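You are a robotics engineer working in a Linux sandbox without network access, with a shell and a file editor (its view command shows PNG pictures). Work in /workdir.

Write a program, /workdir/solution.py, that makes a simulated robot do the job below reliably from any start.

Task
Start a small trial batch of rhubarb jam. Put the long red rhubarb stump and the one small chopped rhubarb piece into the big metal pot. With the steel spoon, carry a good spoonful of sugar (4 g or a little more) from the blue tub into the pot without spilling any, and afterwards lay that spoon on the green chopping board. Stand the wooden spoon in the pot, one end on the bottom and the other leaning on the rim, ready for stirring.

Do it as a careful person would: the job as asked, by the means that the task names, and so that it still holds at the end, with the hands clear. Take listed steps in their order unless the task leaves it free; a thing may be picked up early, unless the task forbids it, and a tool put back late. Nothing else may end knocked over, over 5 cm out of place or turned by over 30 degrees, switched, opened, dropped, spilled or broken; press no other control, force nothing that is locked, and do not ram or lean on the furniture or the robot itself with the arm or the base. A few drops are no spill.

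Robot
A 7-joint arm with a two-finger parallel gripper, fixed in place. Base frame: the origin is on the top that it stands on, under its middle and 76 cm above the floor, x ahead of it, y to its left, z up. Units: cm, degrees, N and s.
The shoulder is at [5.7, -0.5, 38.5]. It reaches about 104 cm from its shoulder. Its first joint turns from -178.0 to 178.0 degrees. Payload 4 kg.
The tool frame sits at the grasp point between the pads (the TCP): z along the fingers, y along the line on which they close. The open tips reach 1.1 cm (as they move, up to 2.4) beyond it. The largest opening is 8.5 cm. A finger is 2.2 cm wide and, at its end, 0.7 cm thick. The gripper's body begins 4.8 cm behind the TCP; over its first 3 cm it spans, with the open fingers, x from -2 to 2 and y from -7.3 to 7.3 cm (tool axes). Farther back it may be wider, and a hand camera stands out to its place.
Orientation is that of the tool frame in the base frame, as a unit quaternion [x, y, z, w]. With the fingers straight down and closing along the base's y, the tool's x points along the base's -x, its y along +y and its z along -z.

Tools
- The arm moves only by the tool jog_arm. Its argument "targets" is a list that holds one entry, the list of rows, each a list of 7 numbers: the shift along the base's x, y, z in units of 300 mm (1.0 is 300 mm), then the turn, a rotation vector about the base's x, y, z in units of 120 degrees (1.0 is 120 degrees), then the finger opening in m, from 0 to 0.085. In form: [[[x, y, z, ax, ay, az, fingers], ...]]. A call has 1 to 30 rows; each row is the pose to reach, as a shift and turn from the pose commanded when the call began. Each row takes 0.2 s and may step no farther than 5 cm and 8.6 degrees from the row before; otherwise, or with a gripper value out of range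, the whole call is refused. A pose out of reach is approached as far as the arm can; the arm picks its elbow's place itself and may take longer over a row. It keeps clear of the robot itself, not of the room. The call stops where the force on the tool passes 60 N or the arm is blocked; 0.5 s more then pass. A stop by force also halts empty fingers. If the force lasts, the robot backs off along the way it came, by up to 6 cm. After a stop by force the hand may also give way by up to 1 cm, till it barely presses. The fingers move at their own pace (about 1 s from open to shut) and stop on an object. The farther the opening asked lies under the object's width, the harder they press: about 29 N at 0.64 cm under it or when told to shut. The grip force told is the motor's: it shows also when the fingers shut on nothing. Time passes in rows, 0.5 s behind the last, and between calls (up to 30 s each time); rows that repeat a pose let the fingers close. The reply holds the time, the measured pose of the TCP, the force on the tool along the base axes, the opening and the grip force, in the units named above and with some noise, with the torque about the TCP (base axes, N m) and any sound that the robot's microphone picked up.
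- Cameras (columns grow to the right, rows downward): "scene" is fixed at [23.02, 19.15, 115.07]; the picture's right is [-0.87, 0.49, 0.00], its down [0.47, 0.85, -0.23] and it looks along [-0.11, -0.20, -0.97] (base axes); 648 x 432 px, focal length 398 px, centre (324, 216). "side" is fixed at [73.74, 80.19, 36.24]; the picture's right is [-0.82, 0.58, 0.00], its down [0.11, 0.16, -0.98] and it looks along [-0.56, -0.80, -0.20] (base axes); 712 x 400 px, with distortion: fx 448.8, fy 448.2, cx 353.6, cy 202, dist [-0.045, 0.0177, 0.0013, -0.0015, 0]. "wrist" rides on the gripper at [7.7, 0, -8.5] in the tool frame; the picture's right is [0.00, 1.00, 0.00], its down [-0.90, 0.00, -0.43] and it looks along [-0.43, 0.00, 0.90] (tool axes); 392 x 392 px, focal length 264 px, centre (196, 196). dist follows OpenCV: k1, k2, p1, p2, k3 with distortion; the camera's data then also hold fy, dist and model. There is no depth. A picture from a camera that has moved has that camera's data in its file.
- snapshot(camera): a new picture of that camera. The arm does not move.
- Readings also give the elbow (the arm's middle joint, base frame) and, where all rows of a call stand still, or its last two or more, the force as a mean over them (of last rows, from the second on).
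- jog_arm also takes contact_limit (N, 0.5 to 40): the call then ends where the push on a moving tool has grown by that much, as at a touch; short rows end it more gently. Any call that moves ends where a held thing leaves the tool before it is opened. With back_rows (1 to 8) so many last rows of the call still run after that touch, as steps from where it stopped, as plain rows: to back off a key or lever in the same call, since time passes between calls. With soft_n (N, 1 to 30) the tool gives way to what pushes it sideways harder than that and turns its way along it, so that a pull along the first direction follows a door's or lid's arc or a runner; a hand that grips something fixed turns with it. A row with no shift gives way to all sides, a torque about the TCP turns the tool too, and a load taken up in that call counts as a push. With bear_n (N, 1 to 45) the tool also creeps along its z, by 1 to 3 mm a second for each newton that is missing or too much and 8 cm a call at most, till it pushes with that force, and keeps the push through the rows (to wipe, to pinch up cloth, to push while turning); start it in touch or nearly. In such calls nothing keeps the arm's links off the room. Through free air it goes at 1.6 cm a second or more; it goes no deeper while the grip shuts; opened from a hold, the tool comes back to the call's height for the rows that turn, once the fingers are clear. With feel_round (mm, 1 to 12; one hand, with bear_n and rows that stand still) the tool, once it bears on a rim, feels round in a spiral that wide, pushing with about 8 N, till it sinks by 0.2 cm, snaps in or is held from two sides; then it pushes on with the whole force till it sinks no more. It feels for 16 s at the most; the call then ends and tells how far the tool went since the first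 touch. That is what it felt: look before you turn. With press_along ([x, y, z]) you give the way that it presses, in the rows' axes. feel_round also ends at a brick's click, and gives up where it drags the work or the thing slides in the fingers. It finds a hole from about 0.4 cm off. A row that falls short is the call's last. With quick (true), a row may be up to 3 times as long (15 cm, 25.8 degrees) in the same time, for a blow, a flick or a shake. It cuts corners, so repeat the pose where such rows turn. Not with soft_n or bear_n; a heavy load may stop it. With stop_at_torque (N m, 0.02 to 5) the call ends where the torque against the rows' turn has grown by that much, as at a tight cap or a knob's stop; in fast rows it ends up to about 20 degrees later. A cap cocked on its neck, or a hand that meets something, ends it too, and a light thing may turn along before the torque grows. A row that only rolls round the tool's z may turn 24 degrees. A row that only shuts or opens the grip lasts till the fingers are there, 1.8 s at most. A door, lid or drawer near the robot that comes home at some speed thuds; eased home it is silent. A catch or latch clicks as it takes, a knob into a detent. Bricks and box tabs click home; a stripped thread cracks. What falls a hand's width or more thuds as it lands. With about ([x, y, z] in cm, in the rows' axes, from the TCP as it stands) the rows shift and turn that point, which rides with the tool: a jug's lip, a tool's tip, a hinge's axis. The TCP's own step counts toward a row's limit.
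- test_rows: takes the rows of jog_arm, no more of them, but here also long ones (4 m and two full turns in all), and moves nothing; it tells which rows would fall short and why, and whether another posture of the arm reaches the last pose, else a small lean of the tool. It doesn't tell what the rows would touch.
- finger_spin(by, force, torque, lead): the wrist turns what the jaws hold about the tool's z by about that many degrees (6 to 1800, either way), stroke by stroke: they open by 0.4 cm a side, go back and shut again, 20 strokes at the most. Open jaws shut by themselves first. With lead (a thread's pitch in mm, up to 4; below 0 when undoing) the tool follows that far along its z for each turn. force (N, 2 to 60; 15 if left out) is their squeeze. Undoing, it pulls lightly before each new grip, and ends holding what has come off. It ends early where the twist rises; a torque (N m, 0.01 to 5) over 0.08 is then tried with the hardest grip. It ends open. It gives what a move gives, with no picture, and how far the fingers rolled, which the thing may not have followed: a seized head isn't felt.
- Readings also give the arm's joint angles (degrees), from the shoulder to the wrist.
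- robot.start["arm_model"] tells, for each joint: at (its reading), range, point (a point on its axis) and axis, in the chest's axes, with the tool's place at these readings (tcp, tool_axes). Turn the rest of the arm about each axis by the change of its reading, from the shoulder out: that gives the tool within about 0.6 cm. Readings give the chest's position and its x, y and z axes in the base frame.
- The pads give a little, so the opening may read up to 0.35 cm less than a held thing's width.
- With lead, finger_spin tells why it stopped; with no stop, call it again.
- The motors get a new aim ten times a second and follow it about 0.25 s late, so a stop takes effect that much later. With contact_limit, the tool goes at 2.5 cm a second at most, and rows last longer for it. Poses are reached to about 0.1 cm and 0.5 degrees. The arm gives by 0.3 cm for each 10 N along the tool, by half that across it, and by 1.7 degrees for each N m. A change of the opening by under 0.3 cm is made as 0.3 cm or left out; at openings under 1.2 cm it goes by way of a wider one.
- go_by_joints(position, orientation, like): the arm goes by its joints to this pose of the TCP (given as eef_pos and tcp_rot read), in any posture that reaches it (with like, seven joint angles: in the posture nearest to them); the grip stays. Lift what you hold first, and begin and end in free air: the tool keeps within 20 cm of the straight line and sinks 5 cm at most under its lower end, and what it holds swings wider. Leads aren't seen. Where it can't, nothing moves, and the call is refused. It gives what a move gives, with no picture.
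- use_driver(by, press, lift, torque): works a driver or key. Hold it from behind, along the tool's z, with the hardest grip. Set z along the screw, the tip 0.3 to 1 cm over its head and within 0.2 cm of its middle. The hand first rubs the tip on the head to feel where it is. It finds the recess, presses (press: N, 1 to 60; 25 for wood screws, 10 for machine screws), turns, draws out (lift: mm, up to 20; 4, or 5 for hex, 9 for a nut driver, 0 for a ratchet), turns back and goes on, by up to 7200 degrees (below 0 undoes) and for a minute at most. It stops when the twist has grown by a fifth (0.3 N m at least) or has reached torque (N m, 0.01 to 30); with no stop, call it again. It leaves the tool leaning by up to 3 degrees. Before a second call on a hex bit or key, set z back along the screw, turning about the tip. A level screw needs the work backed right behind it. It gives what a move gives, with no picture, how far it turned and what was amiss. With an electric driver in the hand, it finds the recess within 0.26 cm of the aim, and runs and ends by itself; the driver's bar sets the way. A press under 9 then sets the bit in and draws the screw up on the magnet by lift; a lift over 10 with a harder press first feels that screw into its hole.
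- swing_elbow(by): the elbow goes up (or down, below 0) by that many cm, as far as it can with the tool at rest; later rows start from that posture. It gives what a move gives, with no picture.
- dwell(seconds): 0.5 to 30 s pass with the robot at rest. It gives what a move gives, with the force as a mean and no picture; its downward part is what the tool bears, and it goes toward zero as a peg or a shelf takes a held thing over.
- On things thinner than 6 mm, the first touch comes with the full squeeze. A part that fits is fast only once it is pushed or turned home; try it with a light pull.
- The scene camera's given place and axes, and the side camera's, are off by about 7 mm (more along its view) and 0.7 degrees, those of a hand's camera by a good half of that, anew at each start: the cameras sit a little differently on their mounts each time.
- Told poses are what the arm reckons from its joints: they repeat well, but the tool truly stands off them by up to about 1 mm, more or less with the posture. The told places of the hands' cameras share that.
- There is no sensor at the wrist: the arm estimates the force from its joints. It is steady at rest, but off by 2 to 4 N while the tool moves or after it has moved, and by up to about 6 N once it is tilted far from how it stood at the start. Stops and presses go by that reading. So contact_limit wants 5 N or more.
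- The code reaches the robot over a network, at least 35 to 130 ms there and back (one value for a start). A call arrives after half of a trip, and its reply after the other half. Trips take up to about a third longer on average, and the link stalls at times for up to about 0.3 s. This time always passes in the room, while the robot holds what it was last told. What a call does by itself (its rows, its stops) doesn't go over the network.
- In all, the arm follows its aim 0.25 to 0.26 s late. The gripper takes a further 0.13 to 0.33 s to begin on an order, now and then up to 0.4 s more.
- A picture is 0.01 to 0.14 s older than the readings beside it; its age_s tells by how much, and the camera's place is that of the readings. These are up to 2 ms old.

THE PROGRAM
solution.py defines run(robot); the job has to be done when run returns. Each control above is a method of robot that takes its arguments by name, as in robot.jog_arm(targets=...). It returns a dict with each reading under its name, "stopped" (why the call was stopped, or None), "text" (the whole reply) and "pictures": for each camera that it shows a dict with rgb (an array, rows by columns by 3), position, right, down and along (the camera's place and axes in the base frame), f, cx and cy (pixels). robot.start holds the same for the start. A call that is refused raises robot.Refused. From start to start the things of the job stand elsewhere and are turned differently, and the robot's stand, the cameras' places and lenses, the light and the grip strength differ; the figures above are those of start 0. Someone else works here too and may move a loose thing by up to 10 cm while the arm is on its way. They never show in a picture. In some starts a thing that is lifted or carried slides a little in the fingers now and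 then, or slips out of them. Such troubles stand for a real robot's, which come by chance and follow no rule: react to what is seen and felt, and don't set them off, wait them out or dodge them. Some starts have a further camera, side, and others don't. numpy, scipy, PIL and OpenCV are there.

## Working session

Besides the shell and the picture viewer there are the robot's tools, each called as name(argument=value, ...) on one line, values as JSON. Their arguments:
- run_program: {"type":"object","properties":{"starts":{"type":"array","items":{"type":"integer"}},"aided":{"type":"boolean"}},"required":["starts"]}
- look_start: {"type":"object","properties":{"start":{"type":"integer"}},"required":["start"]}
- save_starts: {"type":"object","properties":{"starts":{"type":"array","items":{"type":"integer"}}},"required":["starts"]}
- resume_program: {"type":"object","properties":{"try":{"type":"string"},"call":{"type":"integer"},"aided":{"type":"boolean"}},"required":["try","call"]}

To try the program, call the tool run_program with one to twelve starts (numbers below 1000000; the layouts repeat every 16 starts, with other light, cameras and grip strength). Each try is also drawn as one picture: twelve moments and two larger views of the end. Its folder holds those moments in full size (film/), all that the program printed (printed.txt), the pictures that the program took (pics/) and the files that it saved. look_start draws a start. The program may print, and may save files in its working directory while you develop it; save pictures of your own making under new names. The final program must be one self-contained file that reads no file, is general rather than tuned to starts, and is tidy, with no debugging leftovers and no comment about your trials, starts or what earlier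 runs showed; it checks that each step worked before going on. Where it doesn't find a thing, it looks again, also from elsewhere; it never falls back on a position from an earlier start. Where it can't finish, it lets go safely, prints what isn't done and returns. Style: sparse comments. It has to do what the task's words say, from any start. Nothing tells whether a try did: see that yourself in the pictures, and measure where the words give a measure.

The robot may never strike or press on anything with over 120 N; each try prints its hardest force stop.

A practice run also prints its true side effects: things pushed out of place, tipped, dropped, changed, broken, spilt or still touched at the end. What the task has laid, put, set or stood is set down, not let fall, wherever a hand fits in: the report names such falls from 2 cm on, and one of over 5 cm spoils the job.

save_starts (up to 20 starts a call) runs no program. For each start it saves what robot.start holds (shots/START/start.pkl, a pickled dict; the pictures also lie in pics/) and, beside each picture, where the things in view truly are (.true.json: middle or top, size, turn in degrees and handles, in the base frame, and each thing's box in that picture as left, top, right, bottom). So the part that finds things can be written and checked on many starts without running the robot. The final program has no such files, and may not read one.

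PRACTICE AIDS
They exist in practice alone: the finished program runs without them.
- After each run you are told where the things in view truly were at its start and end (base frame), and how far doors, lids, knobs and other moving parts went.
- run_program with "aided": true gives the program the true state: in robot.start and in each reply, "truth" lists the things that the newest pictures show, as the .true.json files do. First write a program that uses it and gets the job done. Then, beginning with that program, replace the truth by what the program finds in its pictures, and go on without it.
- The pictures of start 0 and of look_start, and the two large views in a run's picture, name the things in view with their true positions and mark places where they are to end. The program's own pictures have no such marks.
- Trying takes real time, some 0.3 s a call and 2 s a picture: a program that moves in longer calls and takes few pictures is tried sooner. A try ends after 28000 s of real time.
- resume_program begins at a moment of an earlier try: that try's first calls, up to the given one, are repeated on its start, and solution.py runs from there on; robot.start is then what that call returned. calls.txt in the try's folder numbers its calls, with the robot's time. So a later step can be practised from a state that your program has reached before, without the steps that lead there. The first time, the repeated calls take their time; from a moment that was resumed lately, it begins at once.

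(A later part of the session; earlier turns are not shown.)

View /workdir/pics/m_scene0.png

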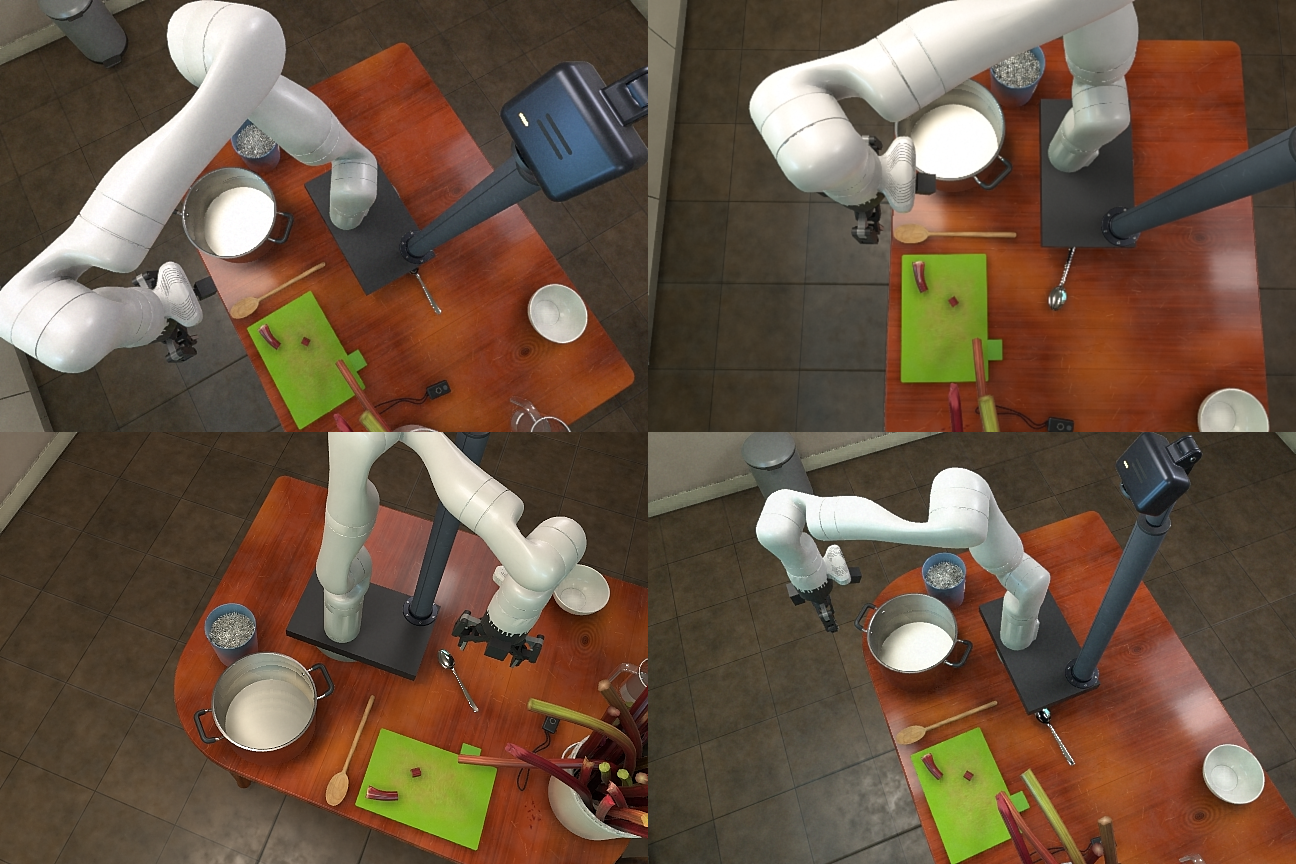

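View /workdir/pics/m_scene1.png

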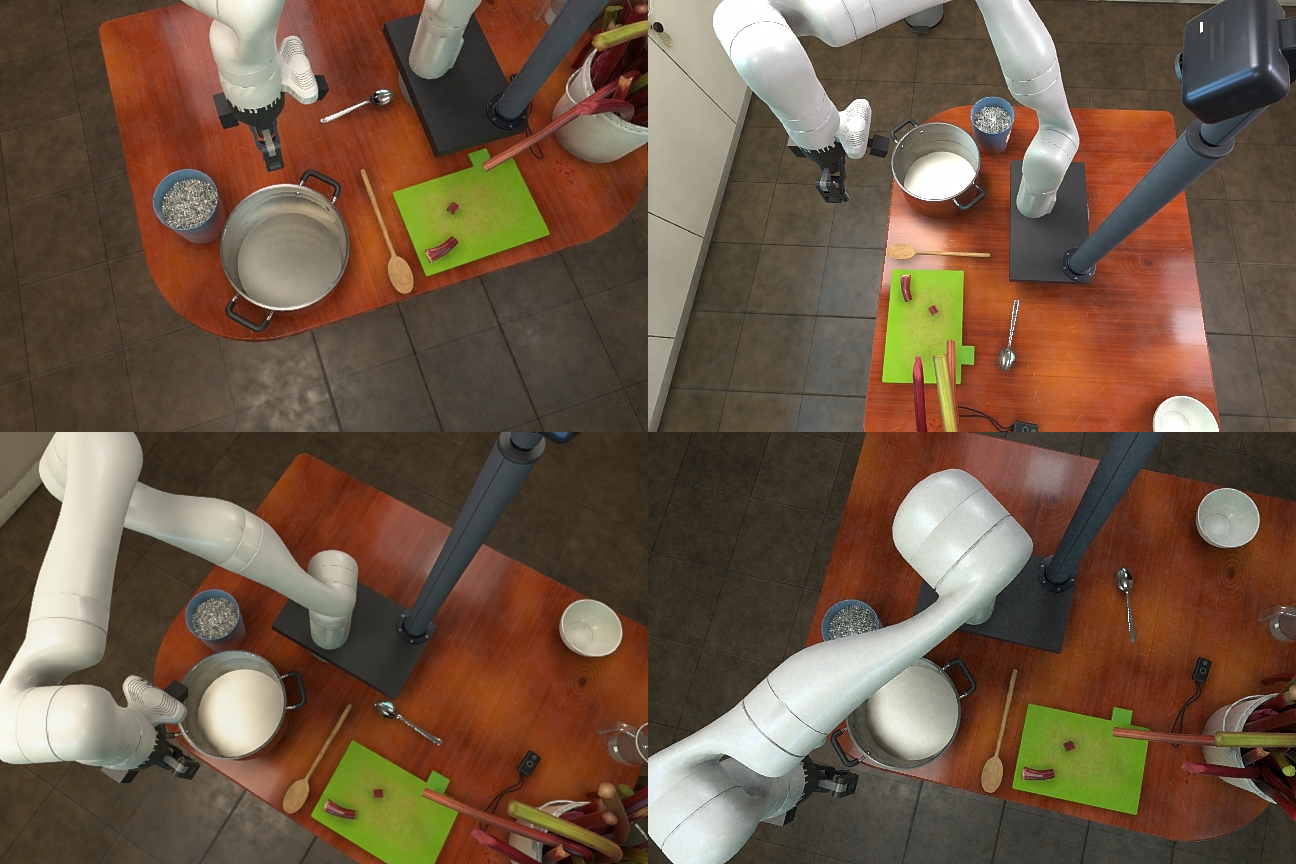

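View /workdir/pics/m_scene2.png

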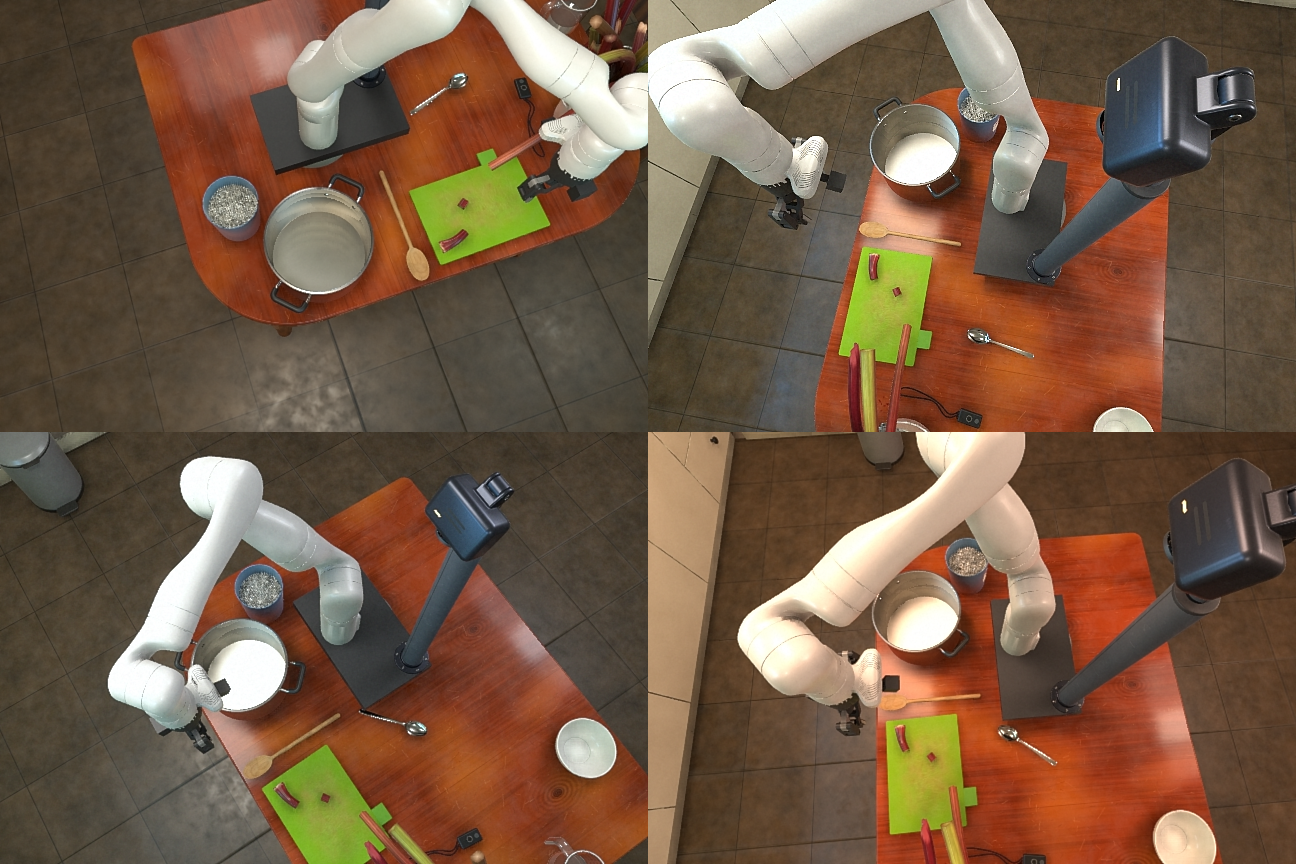

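View /workdir/pics/m_scene3.png

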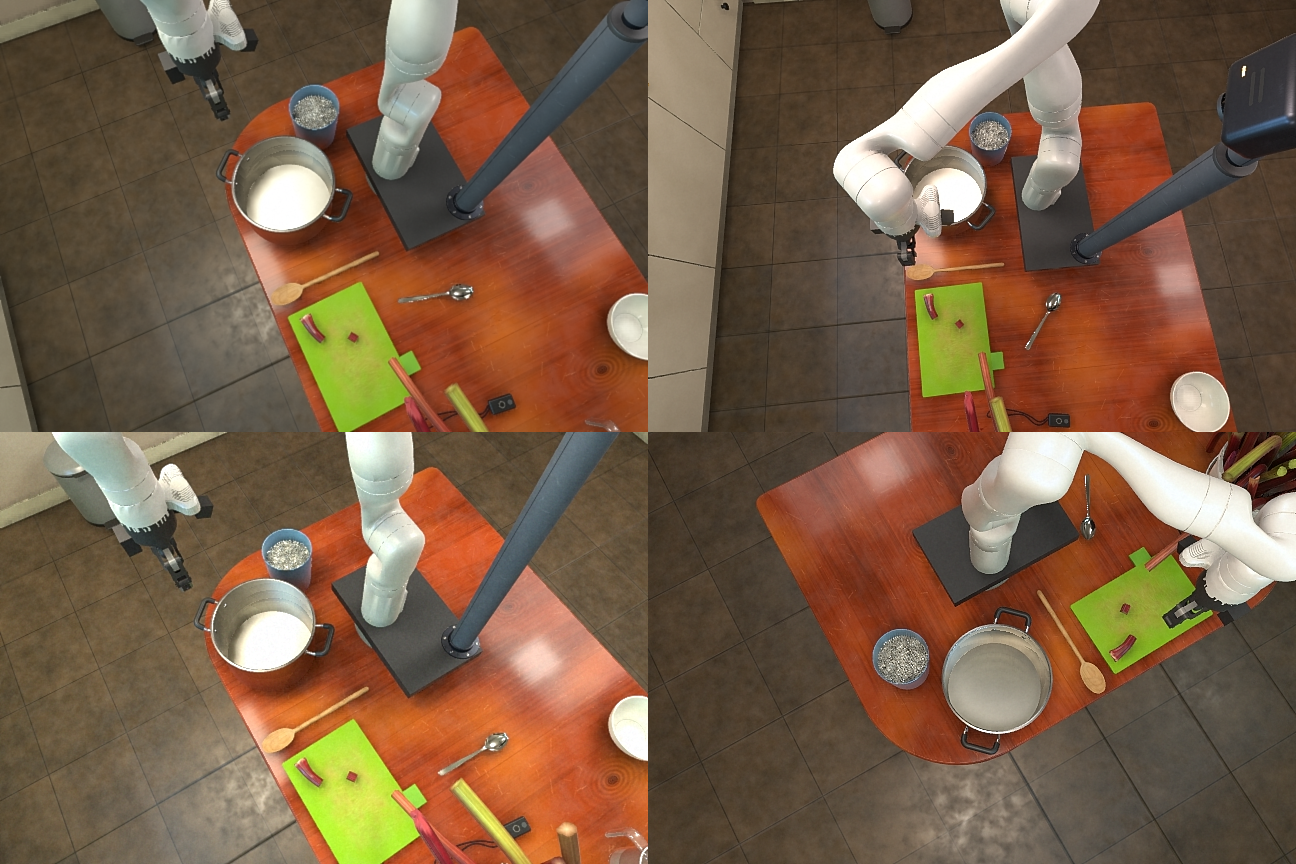

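View /workdir/pics/m_side0.png

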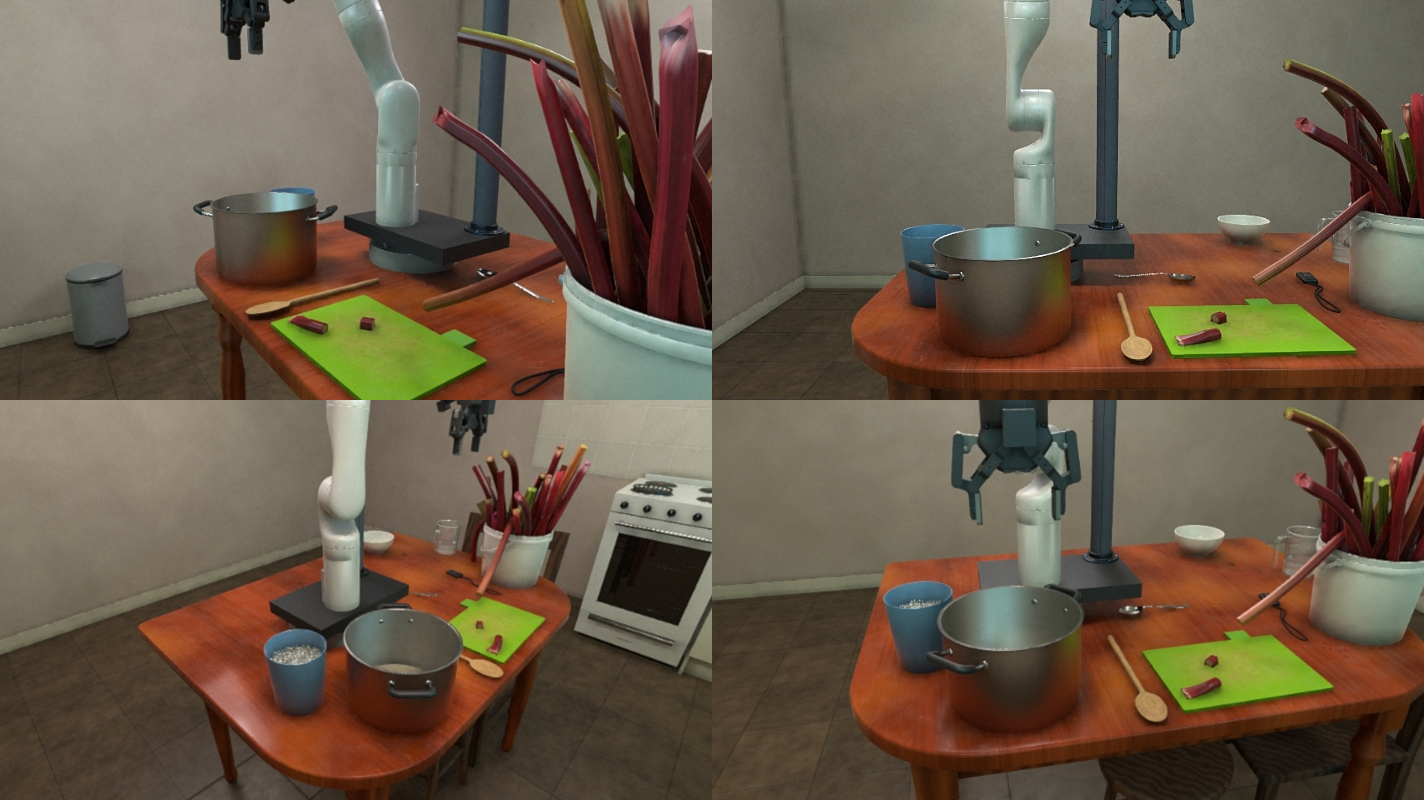

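View /workdir/pics/m_side1.png

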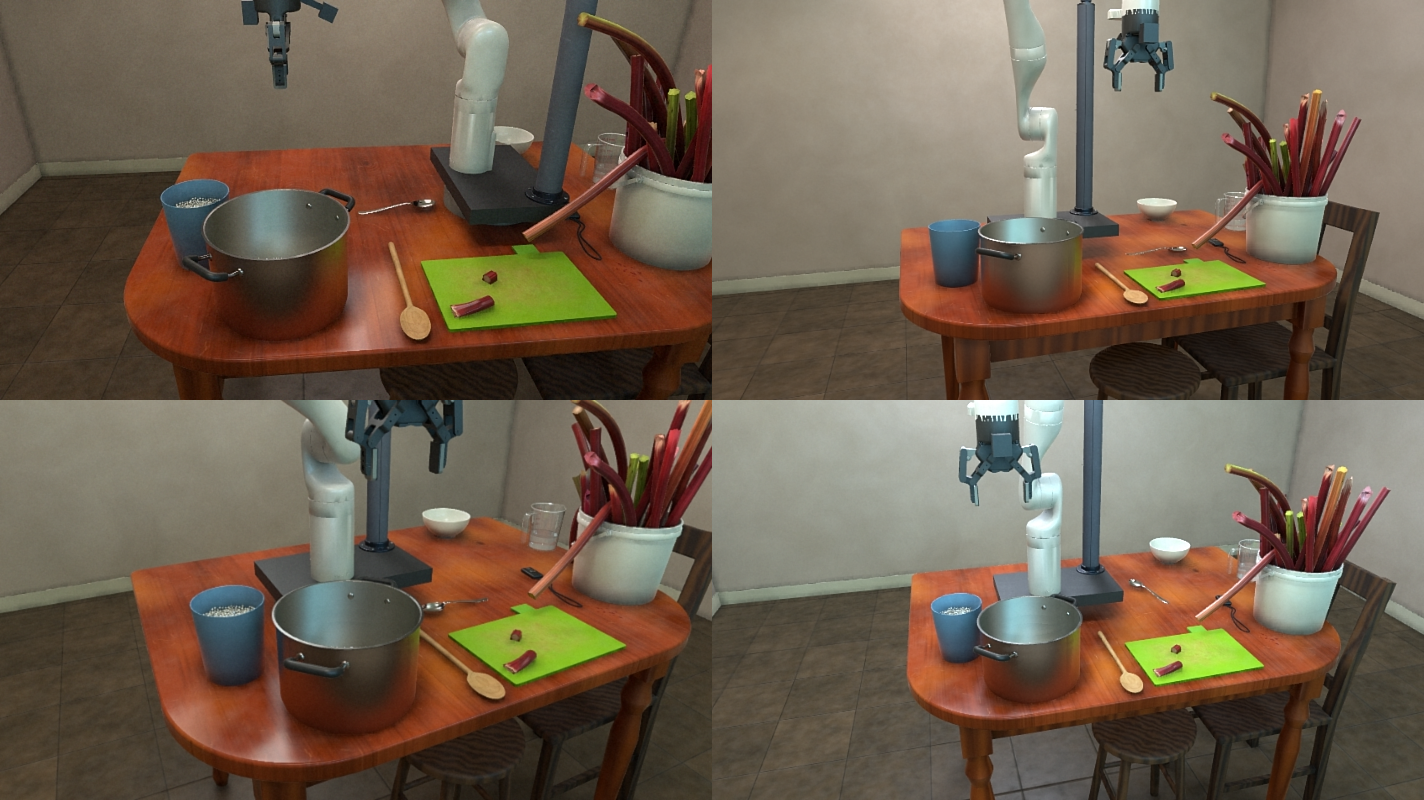

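```bash
mkdir -p /workdir/dev; cd /workdir; cat > dev/base.py <<'EOF'
import time
import numpy as np
import cv2
from scipy.spatial.transform import Rotation as Rot

UP = np.array([0., 0., 1.])

def unit(v):
    v = np.asarray(v, float)
    return v / np.linalg.norm(v)

def heading(deg):
    a = np.radians(deg)
    return np.array([np.cos(a), np.sin(a), 0.])

def turn(axis, deg):
    return Rot.from_rotvec(unit(axis) * np.radians(deg)).as_matrix()

def hand(yaw, lean=0.):
    """Fingers down, camera toward yaw; a positive lean swings the fingertips toward yaw."""
    x = heading(yaw)
    R = np.column_stack([x, np.cross(-UP, x), -UP])
    return turn(R[:, 1], lean) @ R

class Arm:
    def __init__(s, robot):
        s.robot = robot
        s.gap = 0.085
        s.take(robot.start)
    def take(s, r):
        s.r = r
        s.p = np.array(r['eef_pos'], float)
        s.R = Rot.from_quat(r['tcp_rot']).as_matrix()
        s.q = np.array(r['joint angles'], float)
        return r
    def move(s, p=None, R=None, gap=None, step=4., astep=7., hold=0, **kw):
        p = s.p if p is None else np.array(p, float)
        R = s.R if R is None else R
        if gap is not None: s.gap = gap / 100
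        rv = Rot.from_matrix(R @ s.R.T).as_rotvec(degrees=True)
        n = int(max(1, np.ceil(np.linalg.norm(p - s.p) / step), np.ceil(np.linalg.norm(rv) / astep)))
        if n + hold > 30:
            s.move((s.p + p) / 2, Rot.from_rotvec(rv / 2, degrees=True).as_matrix() @ s.R, None, step, astep, 0, **kw)
            if s.r['stopped']: return s.r
            return s.move(p, R, None, step, astep, hold, **kw)
        rows = [[*((p - s.p) * k / n / 30), *(rv * k / n / 120), s.gap] for k in list(range(1, n + 1)) + [n] * hold]
        return s.take(s.robot.jog_arm(targets=[[[float(v) for v in r] for r in rows]], **kw))
EOF
cat > dev/t1.py <<'EOF'
def run(robot):
    a = Arm(robot)
    print([k for k in dir(robot) if not k.startswith('_')])
    print(robot.start.get('truth'))
    t=time.time()
    r = a.move([55, -5, 38], hand(180))
    print(time.time()-t, r.keys(), r['text'], list(r['pictures']))
    t=time.time()
    r = robot.snapshot(camera='side')
    print(time.time()-t, r.keys(), r['text'], list(r['pictures']))
    a.move([65, -5, 30], hand(270)); robot.snapshot(camera='side')
    print(a.r['text'])
    a.move([65, -5, 30], hand(0), gap=0); robot.snapshot(camera='side'); robot.snapshot(camera='wrist')
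    print(a.r['text'])
    a.move([65, -5, 30], hand(90)); robot.snapshot(camera='side')
    print(a.r['text'])
    a.move([33, -9, 35], hand(0), gap=8.5); robot.snapshot(camera='wrist')
    a.move([18, -25, 30], hand(-60)); robot.snapshot(camera='wrist')
    a.move([18, -25, 20], hand(-60)); robot.snapshot(camera='wrist')
    print(a.r['text'])
    a.move([33, -9, 35], hand(0))
    a.move([35, 22, 25], hand(0)); robot.snapshot(camera='wrist')
    a.move([10, 30, 28], hand(45)); robot.snapshot(camera='wrist')
    a.move([6, 30, 16], hand(0)); robot.snapshot(camera='wrist')
    print(a.r['text'])
    print(a.r.get('truth'))
EOF
cat dev/base.py dev/t1.py > solution.py
```

```text
(no output)
```

run_program(starts=[3], aided=true)

```text
start 3: the program ran to its end; ended at 30 s after 22 calls; force stops 0; side effects: none; picture: runs/002_start3/film.png
truly, at the start (base frame, cm): rhubarb stump middle [40.0, 23.3, 1.7], turned -76.0 degrees; stock pot middle [33.0, -9.0, 8.0], turned -45.0 degrees; rhubarb piece middle [32.2, 29.3, 1.6], turned -55.0 degrees; spoon middle [6.2, 27.6, 0.9], turned -83.0 degrees; sugar tub middle [18.0, -25.0, 7.3], turned -90.0 degrees; chopping board middle [32.6, 32.9, 0.4], turned -89.0 degrees; wooden spoon middle [32.0, 13.0, 0.8], turned 0.0 degrees; pot top [33.0, -9.0, 0.5], turned -45.0 degrees
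truly, at the end (base frame, cm): rhubarb stump middle [40.0, 23.3, 1.7], turned -76.0 degrees; stock pot middle [33.0, -9.0, 8.0], turned -45.0 degrees; rhubarb piece middle [32.2, 29.3, 1.6], turned -55.0 degrees; spoon middle [6.2, 27.6, 0.9], turned -83.0 degrees; sugar tub middle [18.0, -25.0, 7.3], turned -90.0 degrees; chopping board middle [32.6, 32.9, 0.4], turned -89.0 degrees; wooden spoon middle [32.0, 13.0, 0.8], turned 0.0 degrees; pot top [33.0, -9.0, 0.5], turned -45.0 degrees; camera remote middle [7.0, 57.3, 0.6], turned -98.0 degrees; wrist strap middle [18.1, 55.3, 0.2]; rhubarb stalk middle [20.4, 60.2, 19.9], turned -140.0 degrees; rhubarb stalk middle [16.1, 62.9, 14.7], turned -174.0 degrees; rhubarb stalk middle [18.9, 61.8, 12.6], turned -161.0 degrees; rhubarb stalk middle [23.9, 58.9, 14.2], turned -85.0 degrees; rhubarb stalk middle [17.3, 64.8, 19.9], turned 171.0 degrees; rhubarb stalk middle [18.2, 65.7, 13.7], turned -179.0 degrees
r_gap: 8.53
grip_force: 0.0
joint angles: [76.3, 27.7, -16.9, 132.1, 19.7, 22.4, -109.3]
elbow: [11.08, 18.68, 75.79]
joints allow a turn about the tool's z of: [70.0, -350.0]
chest position: [-0.0, 0.0, 38.48]
chest axes: [[1.0, 0.0, 0.0], [0.0, 1.0, 0.0], [0.0, 0.0, 1.0]]
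[{'name': 'rhubarb stump', 'centre': [40.0, 23.3, 1.7], 'size': [7.8, 3.2, 1.7], 'yaw': -76.0, 'tilt': 0, 'foot_top_z': [0.8, 2.5]}, {'name': 'stock pot', 'centre': [33.0, -9.0, 8.0], 'size': [33.9, 23.3, 16.0], 'yaw': -45.0, 'tilt': 0, 'foot_top_z': [0.0, 16.0], 'handles': [[44.1, -20.1, 14.6], [21.9, 2.1, 14.6]]}, {'name': 'rhubarb piece', 'centre': [32.2, 29.3, 1.6], 'size': [2.1, 2.0, 1.6], 'yaw': -55.0, 'tilt': 0, 'foot_top_z': [0.8, 2.4]}, {'name': 'spoon', 'centre': [6.2, 27.6, 0.9], 'size': [18.9, 3.9, 1.8], 'yaw': -83.0, 'tilt': 0, 'foot_top_z': [0.0, 1.8], 'handles': [[5.9, 30.2, 0.8]]}, {'name': 'sugar tub', 'centre': [18.0, -25.0, 7.3], 'size': [12.6, 12.3, 14.5], 'yaw': -90.0, 'tilt': 0, 'foot_top_z': [0.0, 14.5]}, {'name': 'chopping board', 'centre': [32.6, 32.9, 0.4], 'size': [29.8, 23.8, 0.8], 'yaw': -89.0, 'tilt': 0, 'foot_top_z': [0.0, 0.8]}, {'name': 'wooden spoon', 'centre': [32.0, 13.0, 0.8], 'size': [29.9, 4.8, 1.6], 'yaw': 0.0, 'tilt': 0, 'foot_top_z': [0.0, 1.6], 'handles': [[26.1, 13.0, 0.6]]}, {'name': 'pot', 'top': [33.0, -9.0, 0.5], 'size': [16.8, 16.8], 'yaw': -45.0}, {'name': 'camera remote', 'centre': [7.0, 57.3, 0.6], 'size': [3.4, 6.0, 1.2], 'yaw': -98.0, 'tilt': 0, 'foot_top_z': [0.0, 1.2]}, {'name': 'wrist strap', 'centre': [18.1, 55.3, 0.2], 'corners': [[26.7, 54.4, 0.2], [11.2, 57.7, 0.3], [10.0, 56.2, 0.3], [25.9, 53.4, 0.2]], 'top_z': 0.3}, {'name': 'rhubarb stalk', 'centre': [20.4, 60.2, 19.9], 'size': [39.5, 3.3, 3.4], 'yaw': -140.0, 'tilt': 94, 'foot_top_z': [0.1, 39.8]}, {'name': 'rhubarb stalk', 'centre': [16.1, 62.9, 14.7], 'size': [28.9, 2.9, 3.6], 'yaw': -174.0, 'tilt': 81, 'foot_top_z': [0.1, 29.3]}, {'name': 'rhubarb stalk', 'centre': [18.9, 61.8, 12.6], 'size': [24.6, 3.8, 3.9], 'yaw': -161.0, 'tilt': 91, 'foot_top_z': [0.2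, 25.1]}, {'name': 'rhubarb stalk', 'centre': [23.9, 58.9, 14.2], 'size': [41.9, 3.0, 23.6], 'yaw': -85.0, 'tilt': 9, 'foot_top_z': [-0.4, 28.9]}, {'name': 'rhubarb stalk', 'centre': [17.3, 64.8, 19.9], 'size': [44.9, 3.5, 5.6], 'yaw': 171.0, 'tilt': 58, 'foot_top_z': [-0.6, 40.5]}, {'name': 'rhubarb stalk', 'centre': [18.2, 65.7, 13.7], 'size': [32.0, 4.0, 4.7], 'yaw': -179.0, 'tilt': 65, 'foot_top_z': [-1.1, 28.5]}]
```

```bash
cd /workdir/runs/002_start3; ls . pics film; cat calls.txt | cut -c1-200; cut -c1-600 printed.txt
```

```text
.:
calls.txt
film
film.png
pics
printed.txt
solution.py

film:
00_0s.png
01_0s.png
02_8s.png
03_8s.png
04_15s.png
05_15s.png
06_22s.png
07_22s.png
08_28s.png
09_28s.png
10_30s.png
11_30s.png

pics:
000_scene.json
000_scene.png
000_side.json
000_side.png
000_wrist.json
000_wrist.png
002_side.json
002_side.png
004_side.json
004_side.png
007_side.json
007_side.png
008_wrist.json
008_wrist.png
010_side.json
010_side.png
013_wrist.json
013_wrist.png
015_wrist.json
015_wrist.png
017_wrist.json
017_wrist.png
021_wrist.json
021_wrist.png
024_wrist.json
024_wrist.png
026_wrist.json
026_wrist.png
1 1.0 s jog_arm
2 1.1 s snapshot
3 4.3 s jog_arm
4 4.5 s snapshot
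5 7.7 s jog_arm
6 8.0 s snapshot
7 8.1 s snapshot
8 11.3 s jog_arm
9 11.4 s snapshot
10 14.7 s jog_arm
11 14.8 s snapshot
12 17.3 s jog_arm
13 17.5 s snapshot
14 18.8 s jog_arm
15 18.9 s snapshot
16 21.5 s jog_arm
17 24.7 s jog_arm
18 24.8 s snapshot
19 27.6 s jog_arm
20 27.7 s snapshot
21 29.7 s jog_arm
22 29.9 s snapshot
['Refused', 'start']
[{'name': 'rhubarb stump', 'centre': [40.0, 23.3, 1.7], 'size': [7.8, 3.2, 1.7], 'yaw': -76.0, 'tilt': 0, 'foot_top_z': [0.8, 2.5]}, {'name': 'stock pot', 'centre': [33.0, -9.0, 8.0], 'size': [33.9, 23.3, 16.0], 'yaw': -45.0, 'tilt': 0, 'foot_top_z': [0.0, 16.0], 'handles': [[44.1, -20.1, 14.6], [21.9, 2.1, 14.6]]}, {'name': 'rhubarb piece', 'centre': [32.2, 29.3, 1.6], 'size': [2.1, 2.0, 1.6], 'yaw': -55.0, 'tilt': 0, 'foot_top_z': [0.8, 2.4]}, {'name': 'spoon', 'centre': [6.2, 27.6, 0.9], 'size': [18.9, 3.9, 1.8], 'yaw': -83.0, 'tilt': 0, 'foot_top_z': [0.0, 1.8], 'handles': [[5.9, 30.2, 0.8
1.7873928546905518 dict_keys(['stopped', 'text', 'clock', 'eef_pos', 'tcp_rot', 'force', 'moment', 'finger_gap', 'grip_force', 'joint angles', 'elbow', "joints allow a turn about the tool's z of", 'chest position', 'chest axes', 'truth', 'pictures']) clock: 1.0
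eef_pos: [54.98, -4.98, 37.96]
tcp_rot: [0.0, 1.0, -0.002, -0.001]
force: [-3.7, -2.4, -2.4]
moment: [0.34, -0.24, -0.14]
finger_gap: 8.53
grip_force: 0.0
joint angles: [22.0, 30.8, 47.3, 78.2, -22.3, 80.5, -155.2]
elbow: [26.59, 7.61, 74.39]
joints allow a turn about the tool's z of: [50.0, -360.0]
chest position: [-0.0, 0.0, 38.48]
chest axes: [[1.0, 0.0, 0.0], [0.0, 1.0, 0.0], [0.0, 0.0, 1.0]] []
1.3767154216766357 dict_keys(['stopped', 'text', 'taken', 'truth', 'pictures']) taken ['side']
clock: 4.3
eef_pos: [64.94, -5.0, 29.91]
tcp_rot: [0.708, -0.706, -0.002, 0.001]
force: [-1.1, -1.0, -0.2]
moment: [0.03, -0.03, -0.15]
finger_gap: 8.53
grip_force: 0.1
joint angles: [5.3, 44.2, 22.3, 62.3, -15.8, 76.5, -75.1]
elbow: [35.39, 2.21, 68.5]
joints allow a turn about the tool's z of: [110.0, -280.0]
chest position: [-0.0, 0.0, 38.48]
chest axes: [[1.0, 0.0, 0.0], [0.0, 1.0, 0.0], [0.0, 0.0, 1.0]]
clock: 7.7
eef_pos: [65.06, -5.02, 30.11]
tcp_rot: [1.0, -0.003, -0.001, 0.001]
force: [-1.5, -1.5, -0.8]
moment: [-0.04, -0.04, -0.07]
finger_gap: 0.0
grip_force: 19.0
joint angles: [-4.2, 43.4, 1.6, 61.3, -1.0, 75.4, 5.3]
elbow: [34.82, -2.61, 69.0]
joints allow a turn about the tool's z of: [200.0, -190.0]
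chest position: [-0.0, 0.0, 38.48]
chest axes: [[1.0, 0.0, 0.0], [0.0, 1.0, 0.0], [0.0, 0.0, 1.0]]
clock: 11.3
eef_pos: [64.99, -4.97, 29.99]
tcp_rot: [0.705, 0.709, 0.0, -0.001]
force: [-2.8, -0.8, -2.0]
moment: [0.18, -0.33, 0.0]
finger_gap: 0.0
grip_force: 18.8
joint angles: [-13.7, 45.0, -19.3, 61.1, 13.8, 76.1, 86.8]
elbow: [34.61, -7.61, 68.4]
joints allow a turn about the tool's z of: [300.0, -100.0]
chest position: [-0.0, 0.0, 38.48]
chest axes: [[1.0, 0.0, 0.0], [0.0, 1.0, 0.0], [0.0, 0.0, 1.0]]
clock: 18.8
eef_pos: [17.98, -25.0, 19.96]
tcp_rot: [0.867, -0.498, -0.002, 0.0]
force: [0.1, -1.5, -0.9]
moment: [0.18, 0.29, -0.07]
finger_gap: 8.53
grip_force: 0.0
joint angles: [-48.8, 18.1, 19.4, 134.3, -11.8, 29.3, 17.8]
elbow: [14.31, -10.28, 78.39]
joints allow a turn about the tool's z of: [270.0, -260.0]
chest position: [-0.0, 0.0, 38.48]
chest axes: [[1.0, 0.0, 0.0], [0.0, 1.0, 0.0], [0.0, 0.0, 1.0]]
clock: 29.7
eef_pos: [6.04, 29.97, 15.91]
tcp_rot: [1.0, 0.003, -0.004, 0.0]
force: [-1.0, -2.2, 0.0]
moment: [0.17, 0.16, -0.08]
finger_gap: 8.53
grip_force: 0.0
joint angles: [76.3, 27.7, -16.9, 132.1, 19.7, 22.4, -109.3]
elbow: [11.08, 18.68, 75.79]
joints allow a turn about the tool's z of: [70.0, -350.0]
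chest position: [-0.0, 0.0, 38.48]
chest axes: [[1.0, 0.0, 0.0], [0.0, 1.0, 0.0], [0.0, 0.0, 1.0]]
[{'name': 'rhubarb stump', 'centre': [40.0, 23.3, 1.7], 'size': [7.8, 3.2, 1.7], 'yaw': -76.0, 'tilt': 0, 'foot_top_z': [0.8, 2.5]}, {'name': 'stock pot', 'centre': [33.0, -9.0, 8.0], 'size': [33.9, 23.3, 16.0], 'yaw': -45.0, 'tilt': 0, 'foot_top_z': [0.0, 16.0], 'handles': [[44.1, -20.1, 14.6], [21.9, 2.1, 14.6]]}, {'name': 'rhubarb piece', 'centre': [32.2, 29.3, 1.6], 'size': [2.1, 2.0, 1.6], 'yaw': -55.0, 'tilt': 0, 'foot_top_z': [0.8, 2.4]}, {'name': 'spoon', 'centre': [6.2, 27.6, 0.9], 'size': [18.9, 3.9, 1.8], 'yaw': -83.0, 'tilt': 0, 'foot_top_z': [0.0, 1.8], 'handles': [[5.9, 30.2, 0.8
```

```bash
cd /workdir; cat > dev/mont.py <<'EOF'
import sys,glob
from PIL import Image, ImageDraw
def mont(files,out,cols=3,scale=1.,crop=None):
    ims=[]
    for f in files:
        im=Image.open(f).convert('RGB')
        if crop: im=im.crop(crop)
        if scale!=1: im=im.resize((int(im.width*scale),int(im.height*scale)),Image.LANCZOS)
        ImageDraw.Draw(im).text((3,3),'/'.join(f.split('/')[-3::2]),fill=(255,255,0))
        ims.append(im)
    w=max(i.width for i in ims);h=max(i.height for i in ims)
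    rows=(len(ims)+cols-1)//cols
    M=Image.new('RGB',(cols*w,rows*h))
    for i,im in enumerate(ims): M.paste(im,((i%cols)*w,(i//cols)*h))
    M.save(out)
if __name__=='__main__':
    out=sys.argv[1];cols=int(sys.argv[2]);scale=float(sys.argv[3])
    crop=None;fs=sys.argv[4:]
    if fs[0].startswith('crop='): crop=tuple(map(int,fs[0][5:].split(',')));fs=fs[1:]
    mont(fs,out,cols,scale,crop)
EOF
python3 dev/mont.py pics/a.png 2 1 runs/002_start3/pics/0{02,04,07,10}_side.png; python3 dev/mont.py pics/b.png 3 1.2 runs/002_start3/pics/0{13,15,17,21,24,26}_wrist.png
```

```text
(no output)
```

View /workdir/pics/a.png

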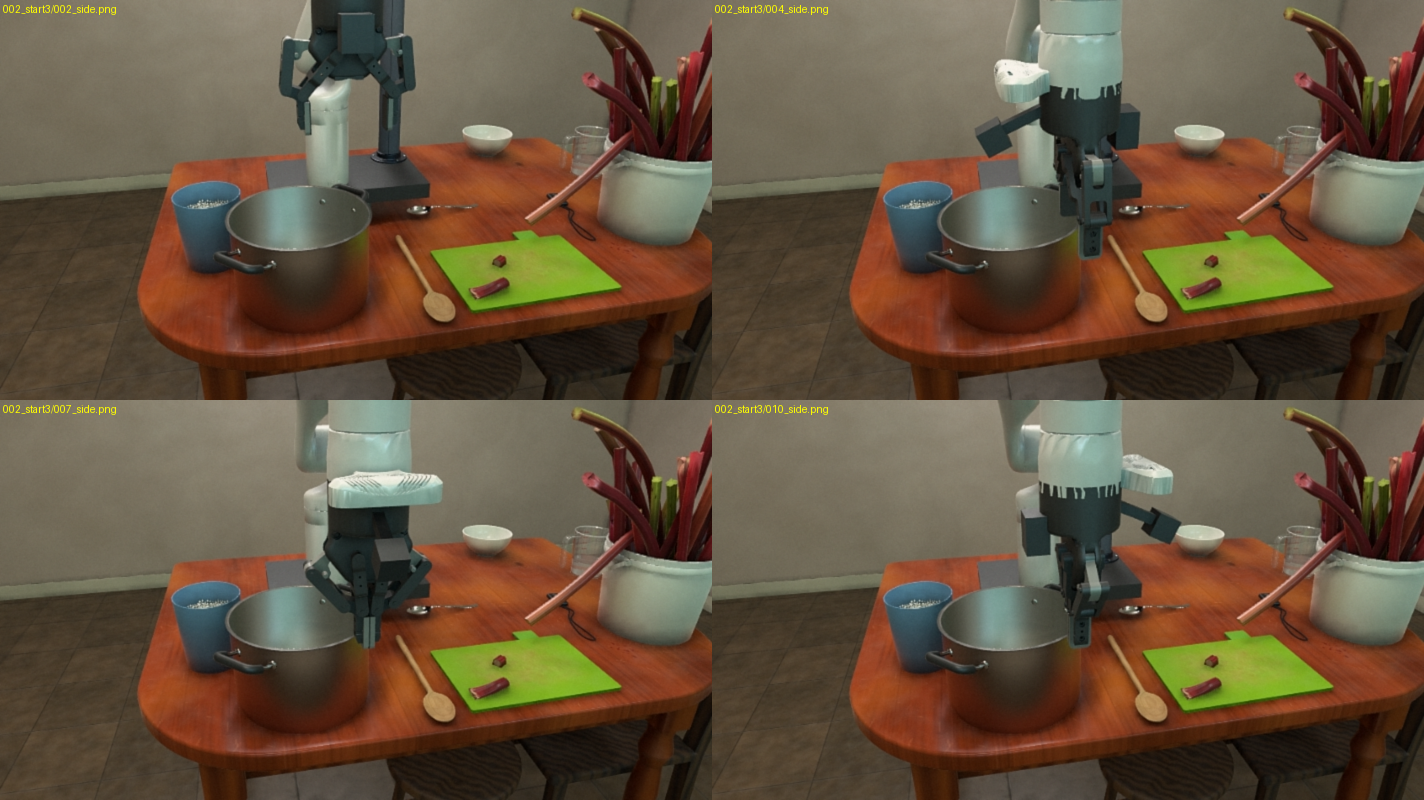

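View /workdir/pics/b.png

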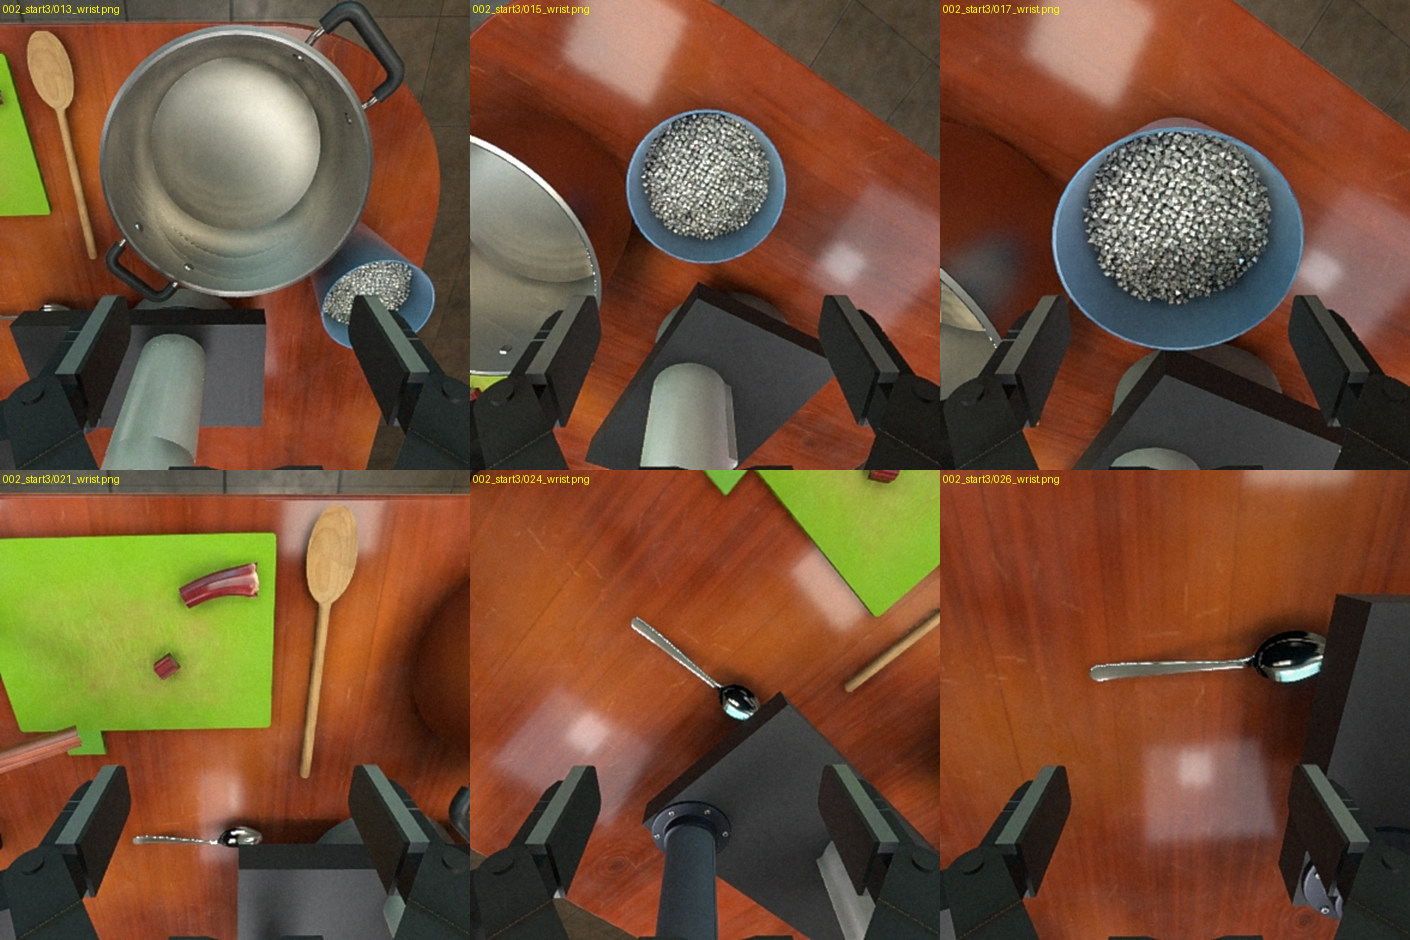

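```bash
cd /workdir; cat > dev/cam.py <<'EOF'
import json,numpy as np,cv2
from PIL import Image
def load(path):
    d=json.load(open(path.replace('.png','.json')))
    d={k:(np.array(v) if isinstance(v,list) else v) for k,v in d.items()}
    d['rgb']=np.array(Image.open(path).convert('RGB'))
    return d
def ray(c,u,v):
    x=(u-c['cx'])/c['f'];y=(v-c['cy'])/c.get('fy',c['f'])
    if 'dist' in c:
        x,y=cv2.undistortPoints(np.array([[[x,y]]],float),np.eye(3),np.array(c['dist'],float))[0,0]
    return c['along']+x*c['right']+y*c['down']
def onplane(c,u,v,k,val):
    r=ray(c,u,v);t=(val-c['position'][k])/r[k]
    return c['position']+t*r
def tri(obs):
    A=np.zeros((3,3));b=np.zeros(3)
    for c,u,v in obs:
        r=ray(c,u,v);r/=np.linalg.norm(r);M=np.eye(3)-np.outer(r,r);A+=M;b+=M@c['position']
    return np.linalg.solve(A,b)
EOF
python3 dev/mont.py pics/a.png 2 2.6 crop=230,0,500,290 runs/002_start3/pics/0{04,10}_side.png
cd dev; python3 -c "
from cam import *
np.set_printoptions(precision=2,suppress=True)
P='../runs/002_start3/pics/'
for n in ['013','015','017','021','024','026']:
    c=load(P+n+'_wrist.png');print(n,c['position'],c['along'])
c21=load(P+'021_wrist.png');c24=load(P+'024_wrist.png');c26=load(P+'026_wrist.png');c13=load(P+'013_wrist.png');c15=load(P+'015_wrist.png');c17=load(P+'017_wrist.png')
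f=1.2
print('plate top corner',tri([(c21,238/f,(869-470)/f),(c26,(1346-940)/f,(602-470)/f)]))
print('plate corner',onplane(c13,266/f,325/f,2,10),onplane(c13,263/f,427/f,2,10),onplane(c13,10/f,325/f,2,10))
print(onplane(c24,(645-470)/f,(825-470)/f,2,10), 'pole',onplane(c24,(691-470)/f,(835-470)/f,2,10.5))
for c,(u0,u1,v) in [(c15,(627-470,786-470,186)),(c17,(1053-940,1303-940,238))]:
    print(onplane(c,u0/f,v/f,2,14.5),onplane(c,u1/f,v/f,2,14.5))
for z in [9,10,11,12]:
  print(z,[onplane(c15,(u-470)/f,v/f,2,z)[:2] for u,v in [(643,176),(769,176),(706,240)]],[onplane(c17,(u-940)/f,v/f,2,z)[:2] for u,v in [(1086,212),(1270,212),(1177,303)]])
"
```

```text
013 [40.59 -9.07 43.53] [-0.42  0.   -0.91]
015 [ 21.8  -31.64  38.5 ] [-0.22  0.37 -0.9 ]
017 [ 21.82 -31.61  28.38] [-0.22  0.37 -0.9 ]
021 [42.64 21.88 33.48] [-0.43  0.   -0.9 ]
024 [15.39 35.54 36.43] [-0.31 -0.3  -0.9 ]
026 [13.74 30.03 24.32] [-0.44 -0.   -0.9 ]
plate top corner [11.58 21.9   9.6 ]
plate corner [ 11.5  -13.02  10.  ] [ -9.69 -13.3   10.  ] [11.62 21.53 10.  ]
[-8.93 20.94 10.  ] pole [-5.98 16.56 10.5 ]
[ 23.42 -22.31  14.5 ] [ 12.66 -28.55  14.5 ]
[ 23.5  -22.73  14.5 ] [ 12.95 -28.88  14.5 ]
9 [array([ 22.88, -21.83]), array([ 12.55, -27.83]), array([ 14.3 , -18.97])] [array([ 22.98, -22.1 ]), array([ 12.56, -28.17]), array([ 14.09, -18.74])]
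10 [array([ 22.84, -22.16]), array([ 12.86, -27.96]), array([ 14.56, -19.4 ])] [array([ 22.92, -22.59]), array([ 13.04, -28.35]), array([ 14.49, -19.4 ])]
11 [array([ 22.81, -22.5 ]), array([ 13.18, -28.09]), array([ 14.81, -19.83])] [array([ 22.86, -23.08]), array([ 13.51, -28.53]), array([ 14.89, -20.07])]
12 [array([ 22.77, -22.83]), array([ 13.49, -28.22]), array([ 15.07, -20.26])] [array([ 22.8 , -23.57]), array([ 13.99, -28.71]), array([ 15.29, -20.73])]
```

View /workdir/pics/a.png

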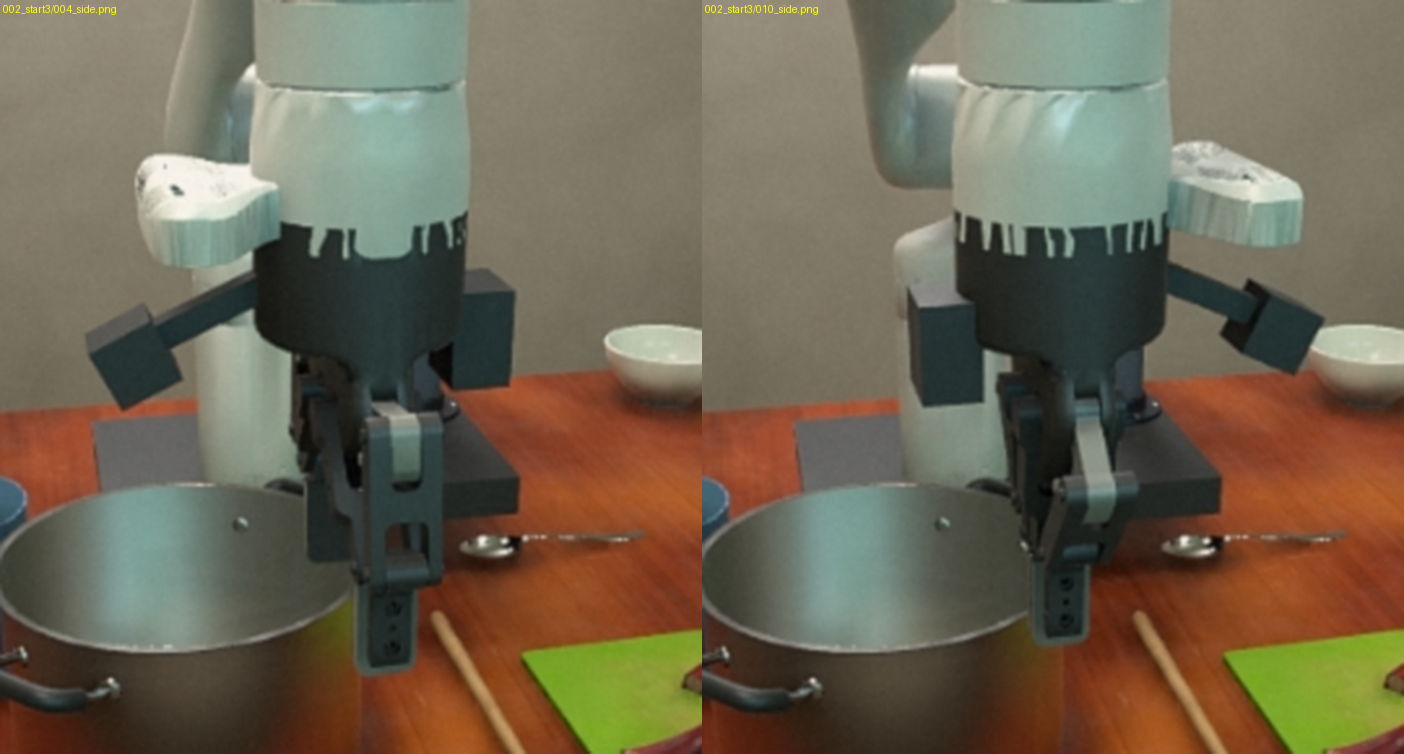

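```bash
cd /workdir/dev; python3 -c "
from cam import *
np.set_printoptions(precision=2,suppress=True)
P='../runs/002_start3/pics/'
c=load(P+'004_side.png')
def B(u,v,x=65,off=0): return onplane(c,(u-off)/2.6+230,v/2.6,0,x)-np.array([65,-5,30])
print('cam cube',B(87,352,66.2),B(124,408,66.2),B(182,378,66.2),B(148,320,66.2))
print('white',B(136,190,61),B(165,263,69),B(220,265,69))
print('back box',B(514,290,66.5),B(510,385,66.5))
print('body',B(255,310),B(465,310),B(252,130),B(468,130))
print('tips open',B(357,672,69.9),B(415,668,69.9))
print('2nd',B(1324,320,66.2,702),B(1297,373,66.2,702),B(1302,200,69,702),B(1298,245,69,702),B(915,340,66.5,702),B(925,405,66.5,702))
print('tips shut',B(1033,643,65.7,702),B(1088,640,65.7,702))
"

```

```text
cam cube [ 1.2  -9.46 10.61] [ 1.2  -8.34  8.52] [ 1.2  -6.29  9.47] [ 1.2  -7.35 11.6 ]
white [-4.   -7.16 14.96] [ 4.   -6.93 14.21] [ 4.   -5.21 14.06]
back box [ 1.5   5.46 12.03] [1.5  5.52 8.5 ]
body [ 0.   -3.52 11.39] [ 0.    4.18 10.95] [ 0.   -3.49 17.56] [ 0.    4.   17.34]
tips open [ 4.9  -0.84 -0.8 ] [ 4.9   1.32 -0.9 ]
2nd [ 1.2   9.79 10.61] [1.2  8.92 8.63] [ 4.    7.34 15.61] [ 4.    7.33 14.12] [ 1.5  -5.21 10.85] [ 1.5  -4.94  8.49]
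tips shut [ 0.7  -0.9  -1.97] [ 0.7   1.32 -2.09]
```

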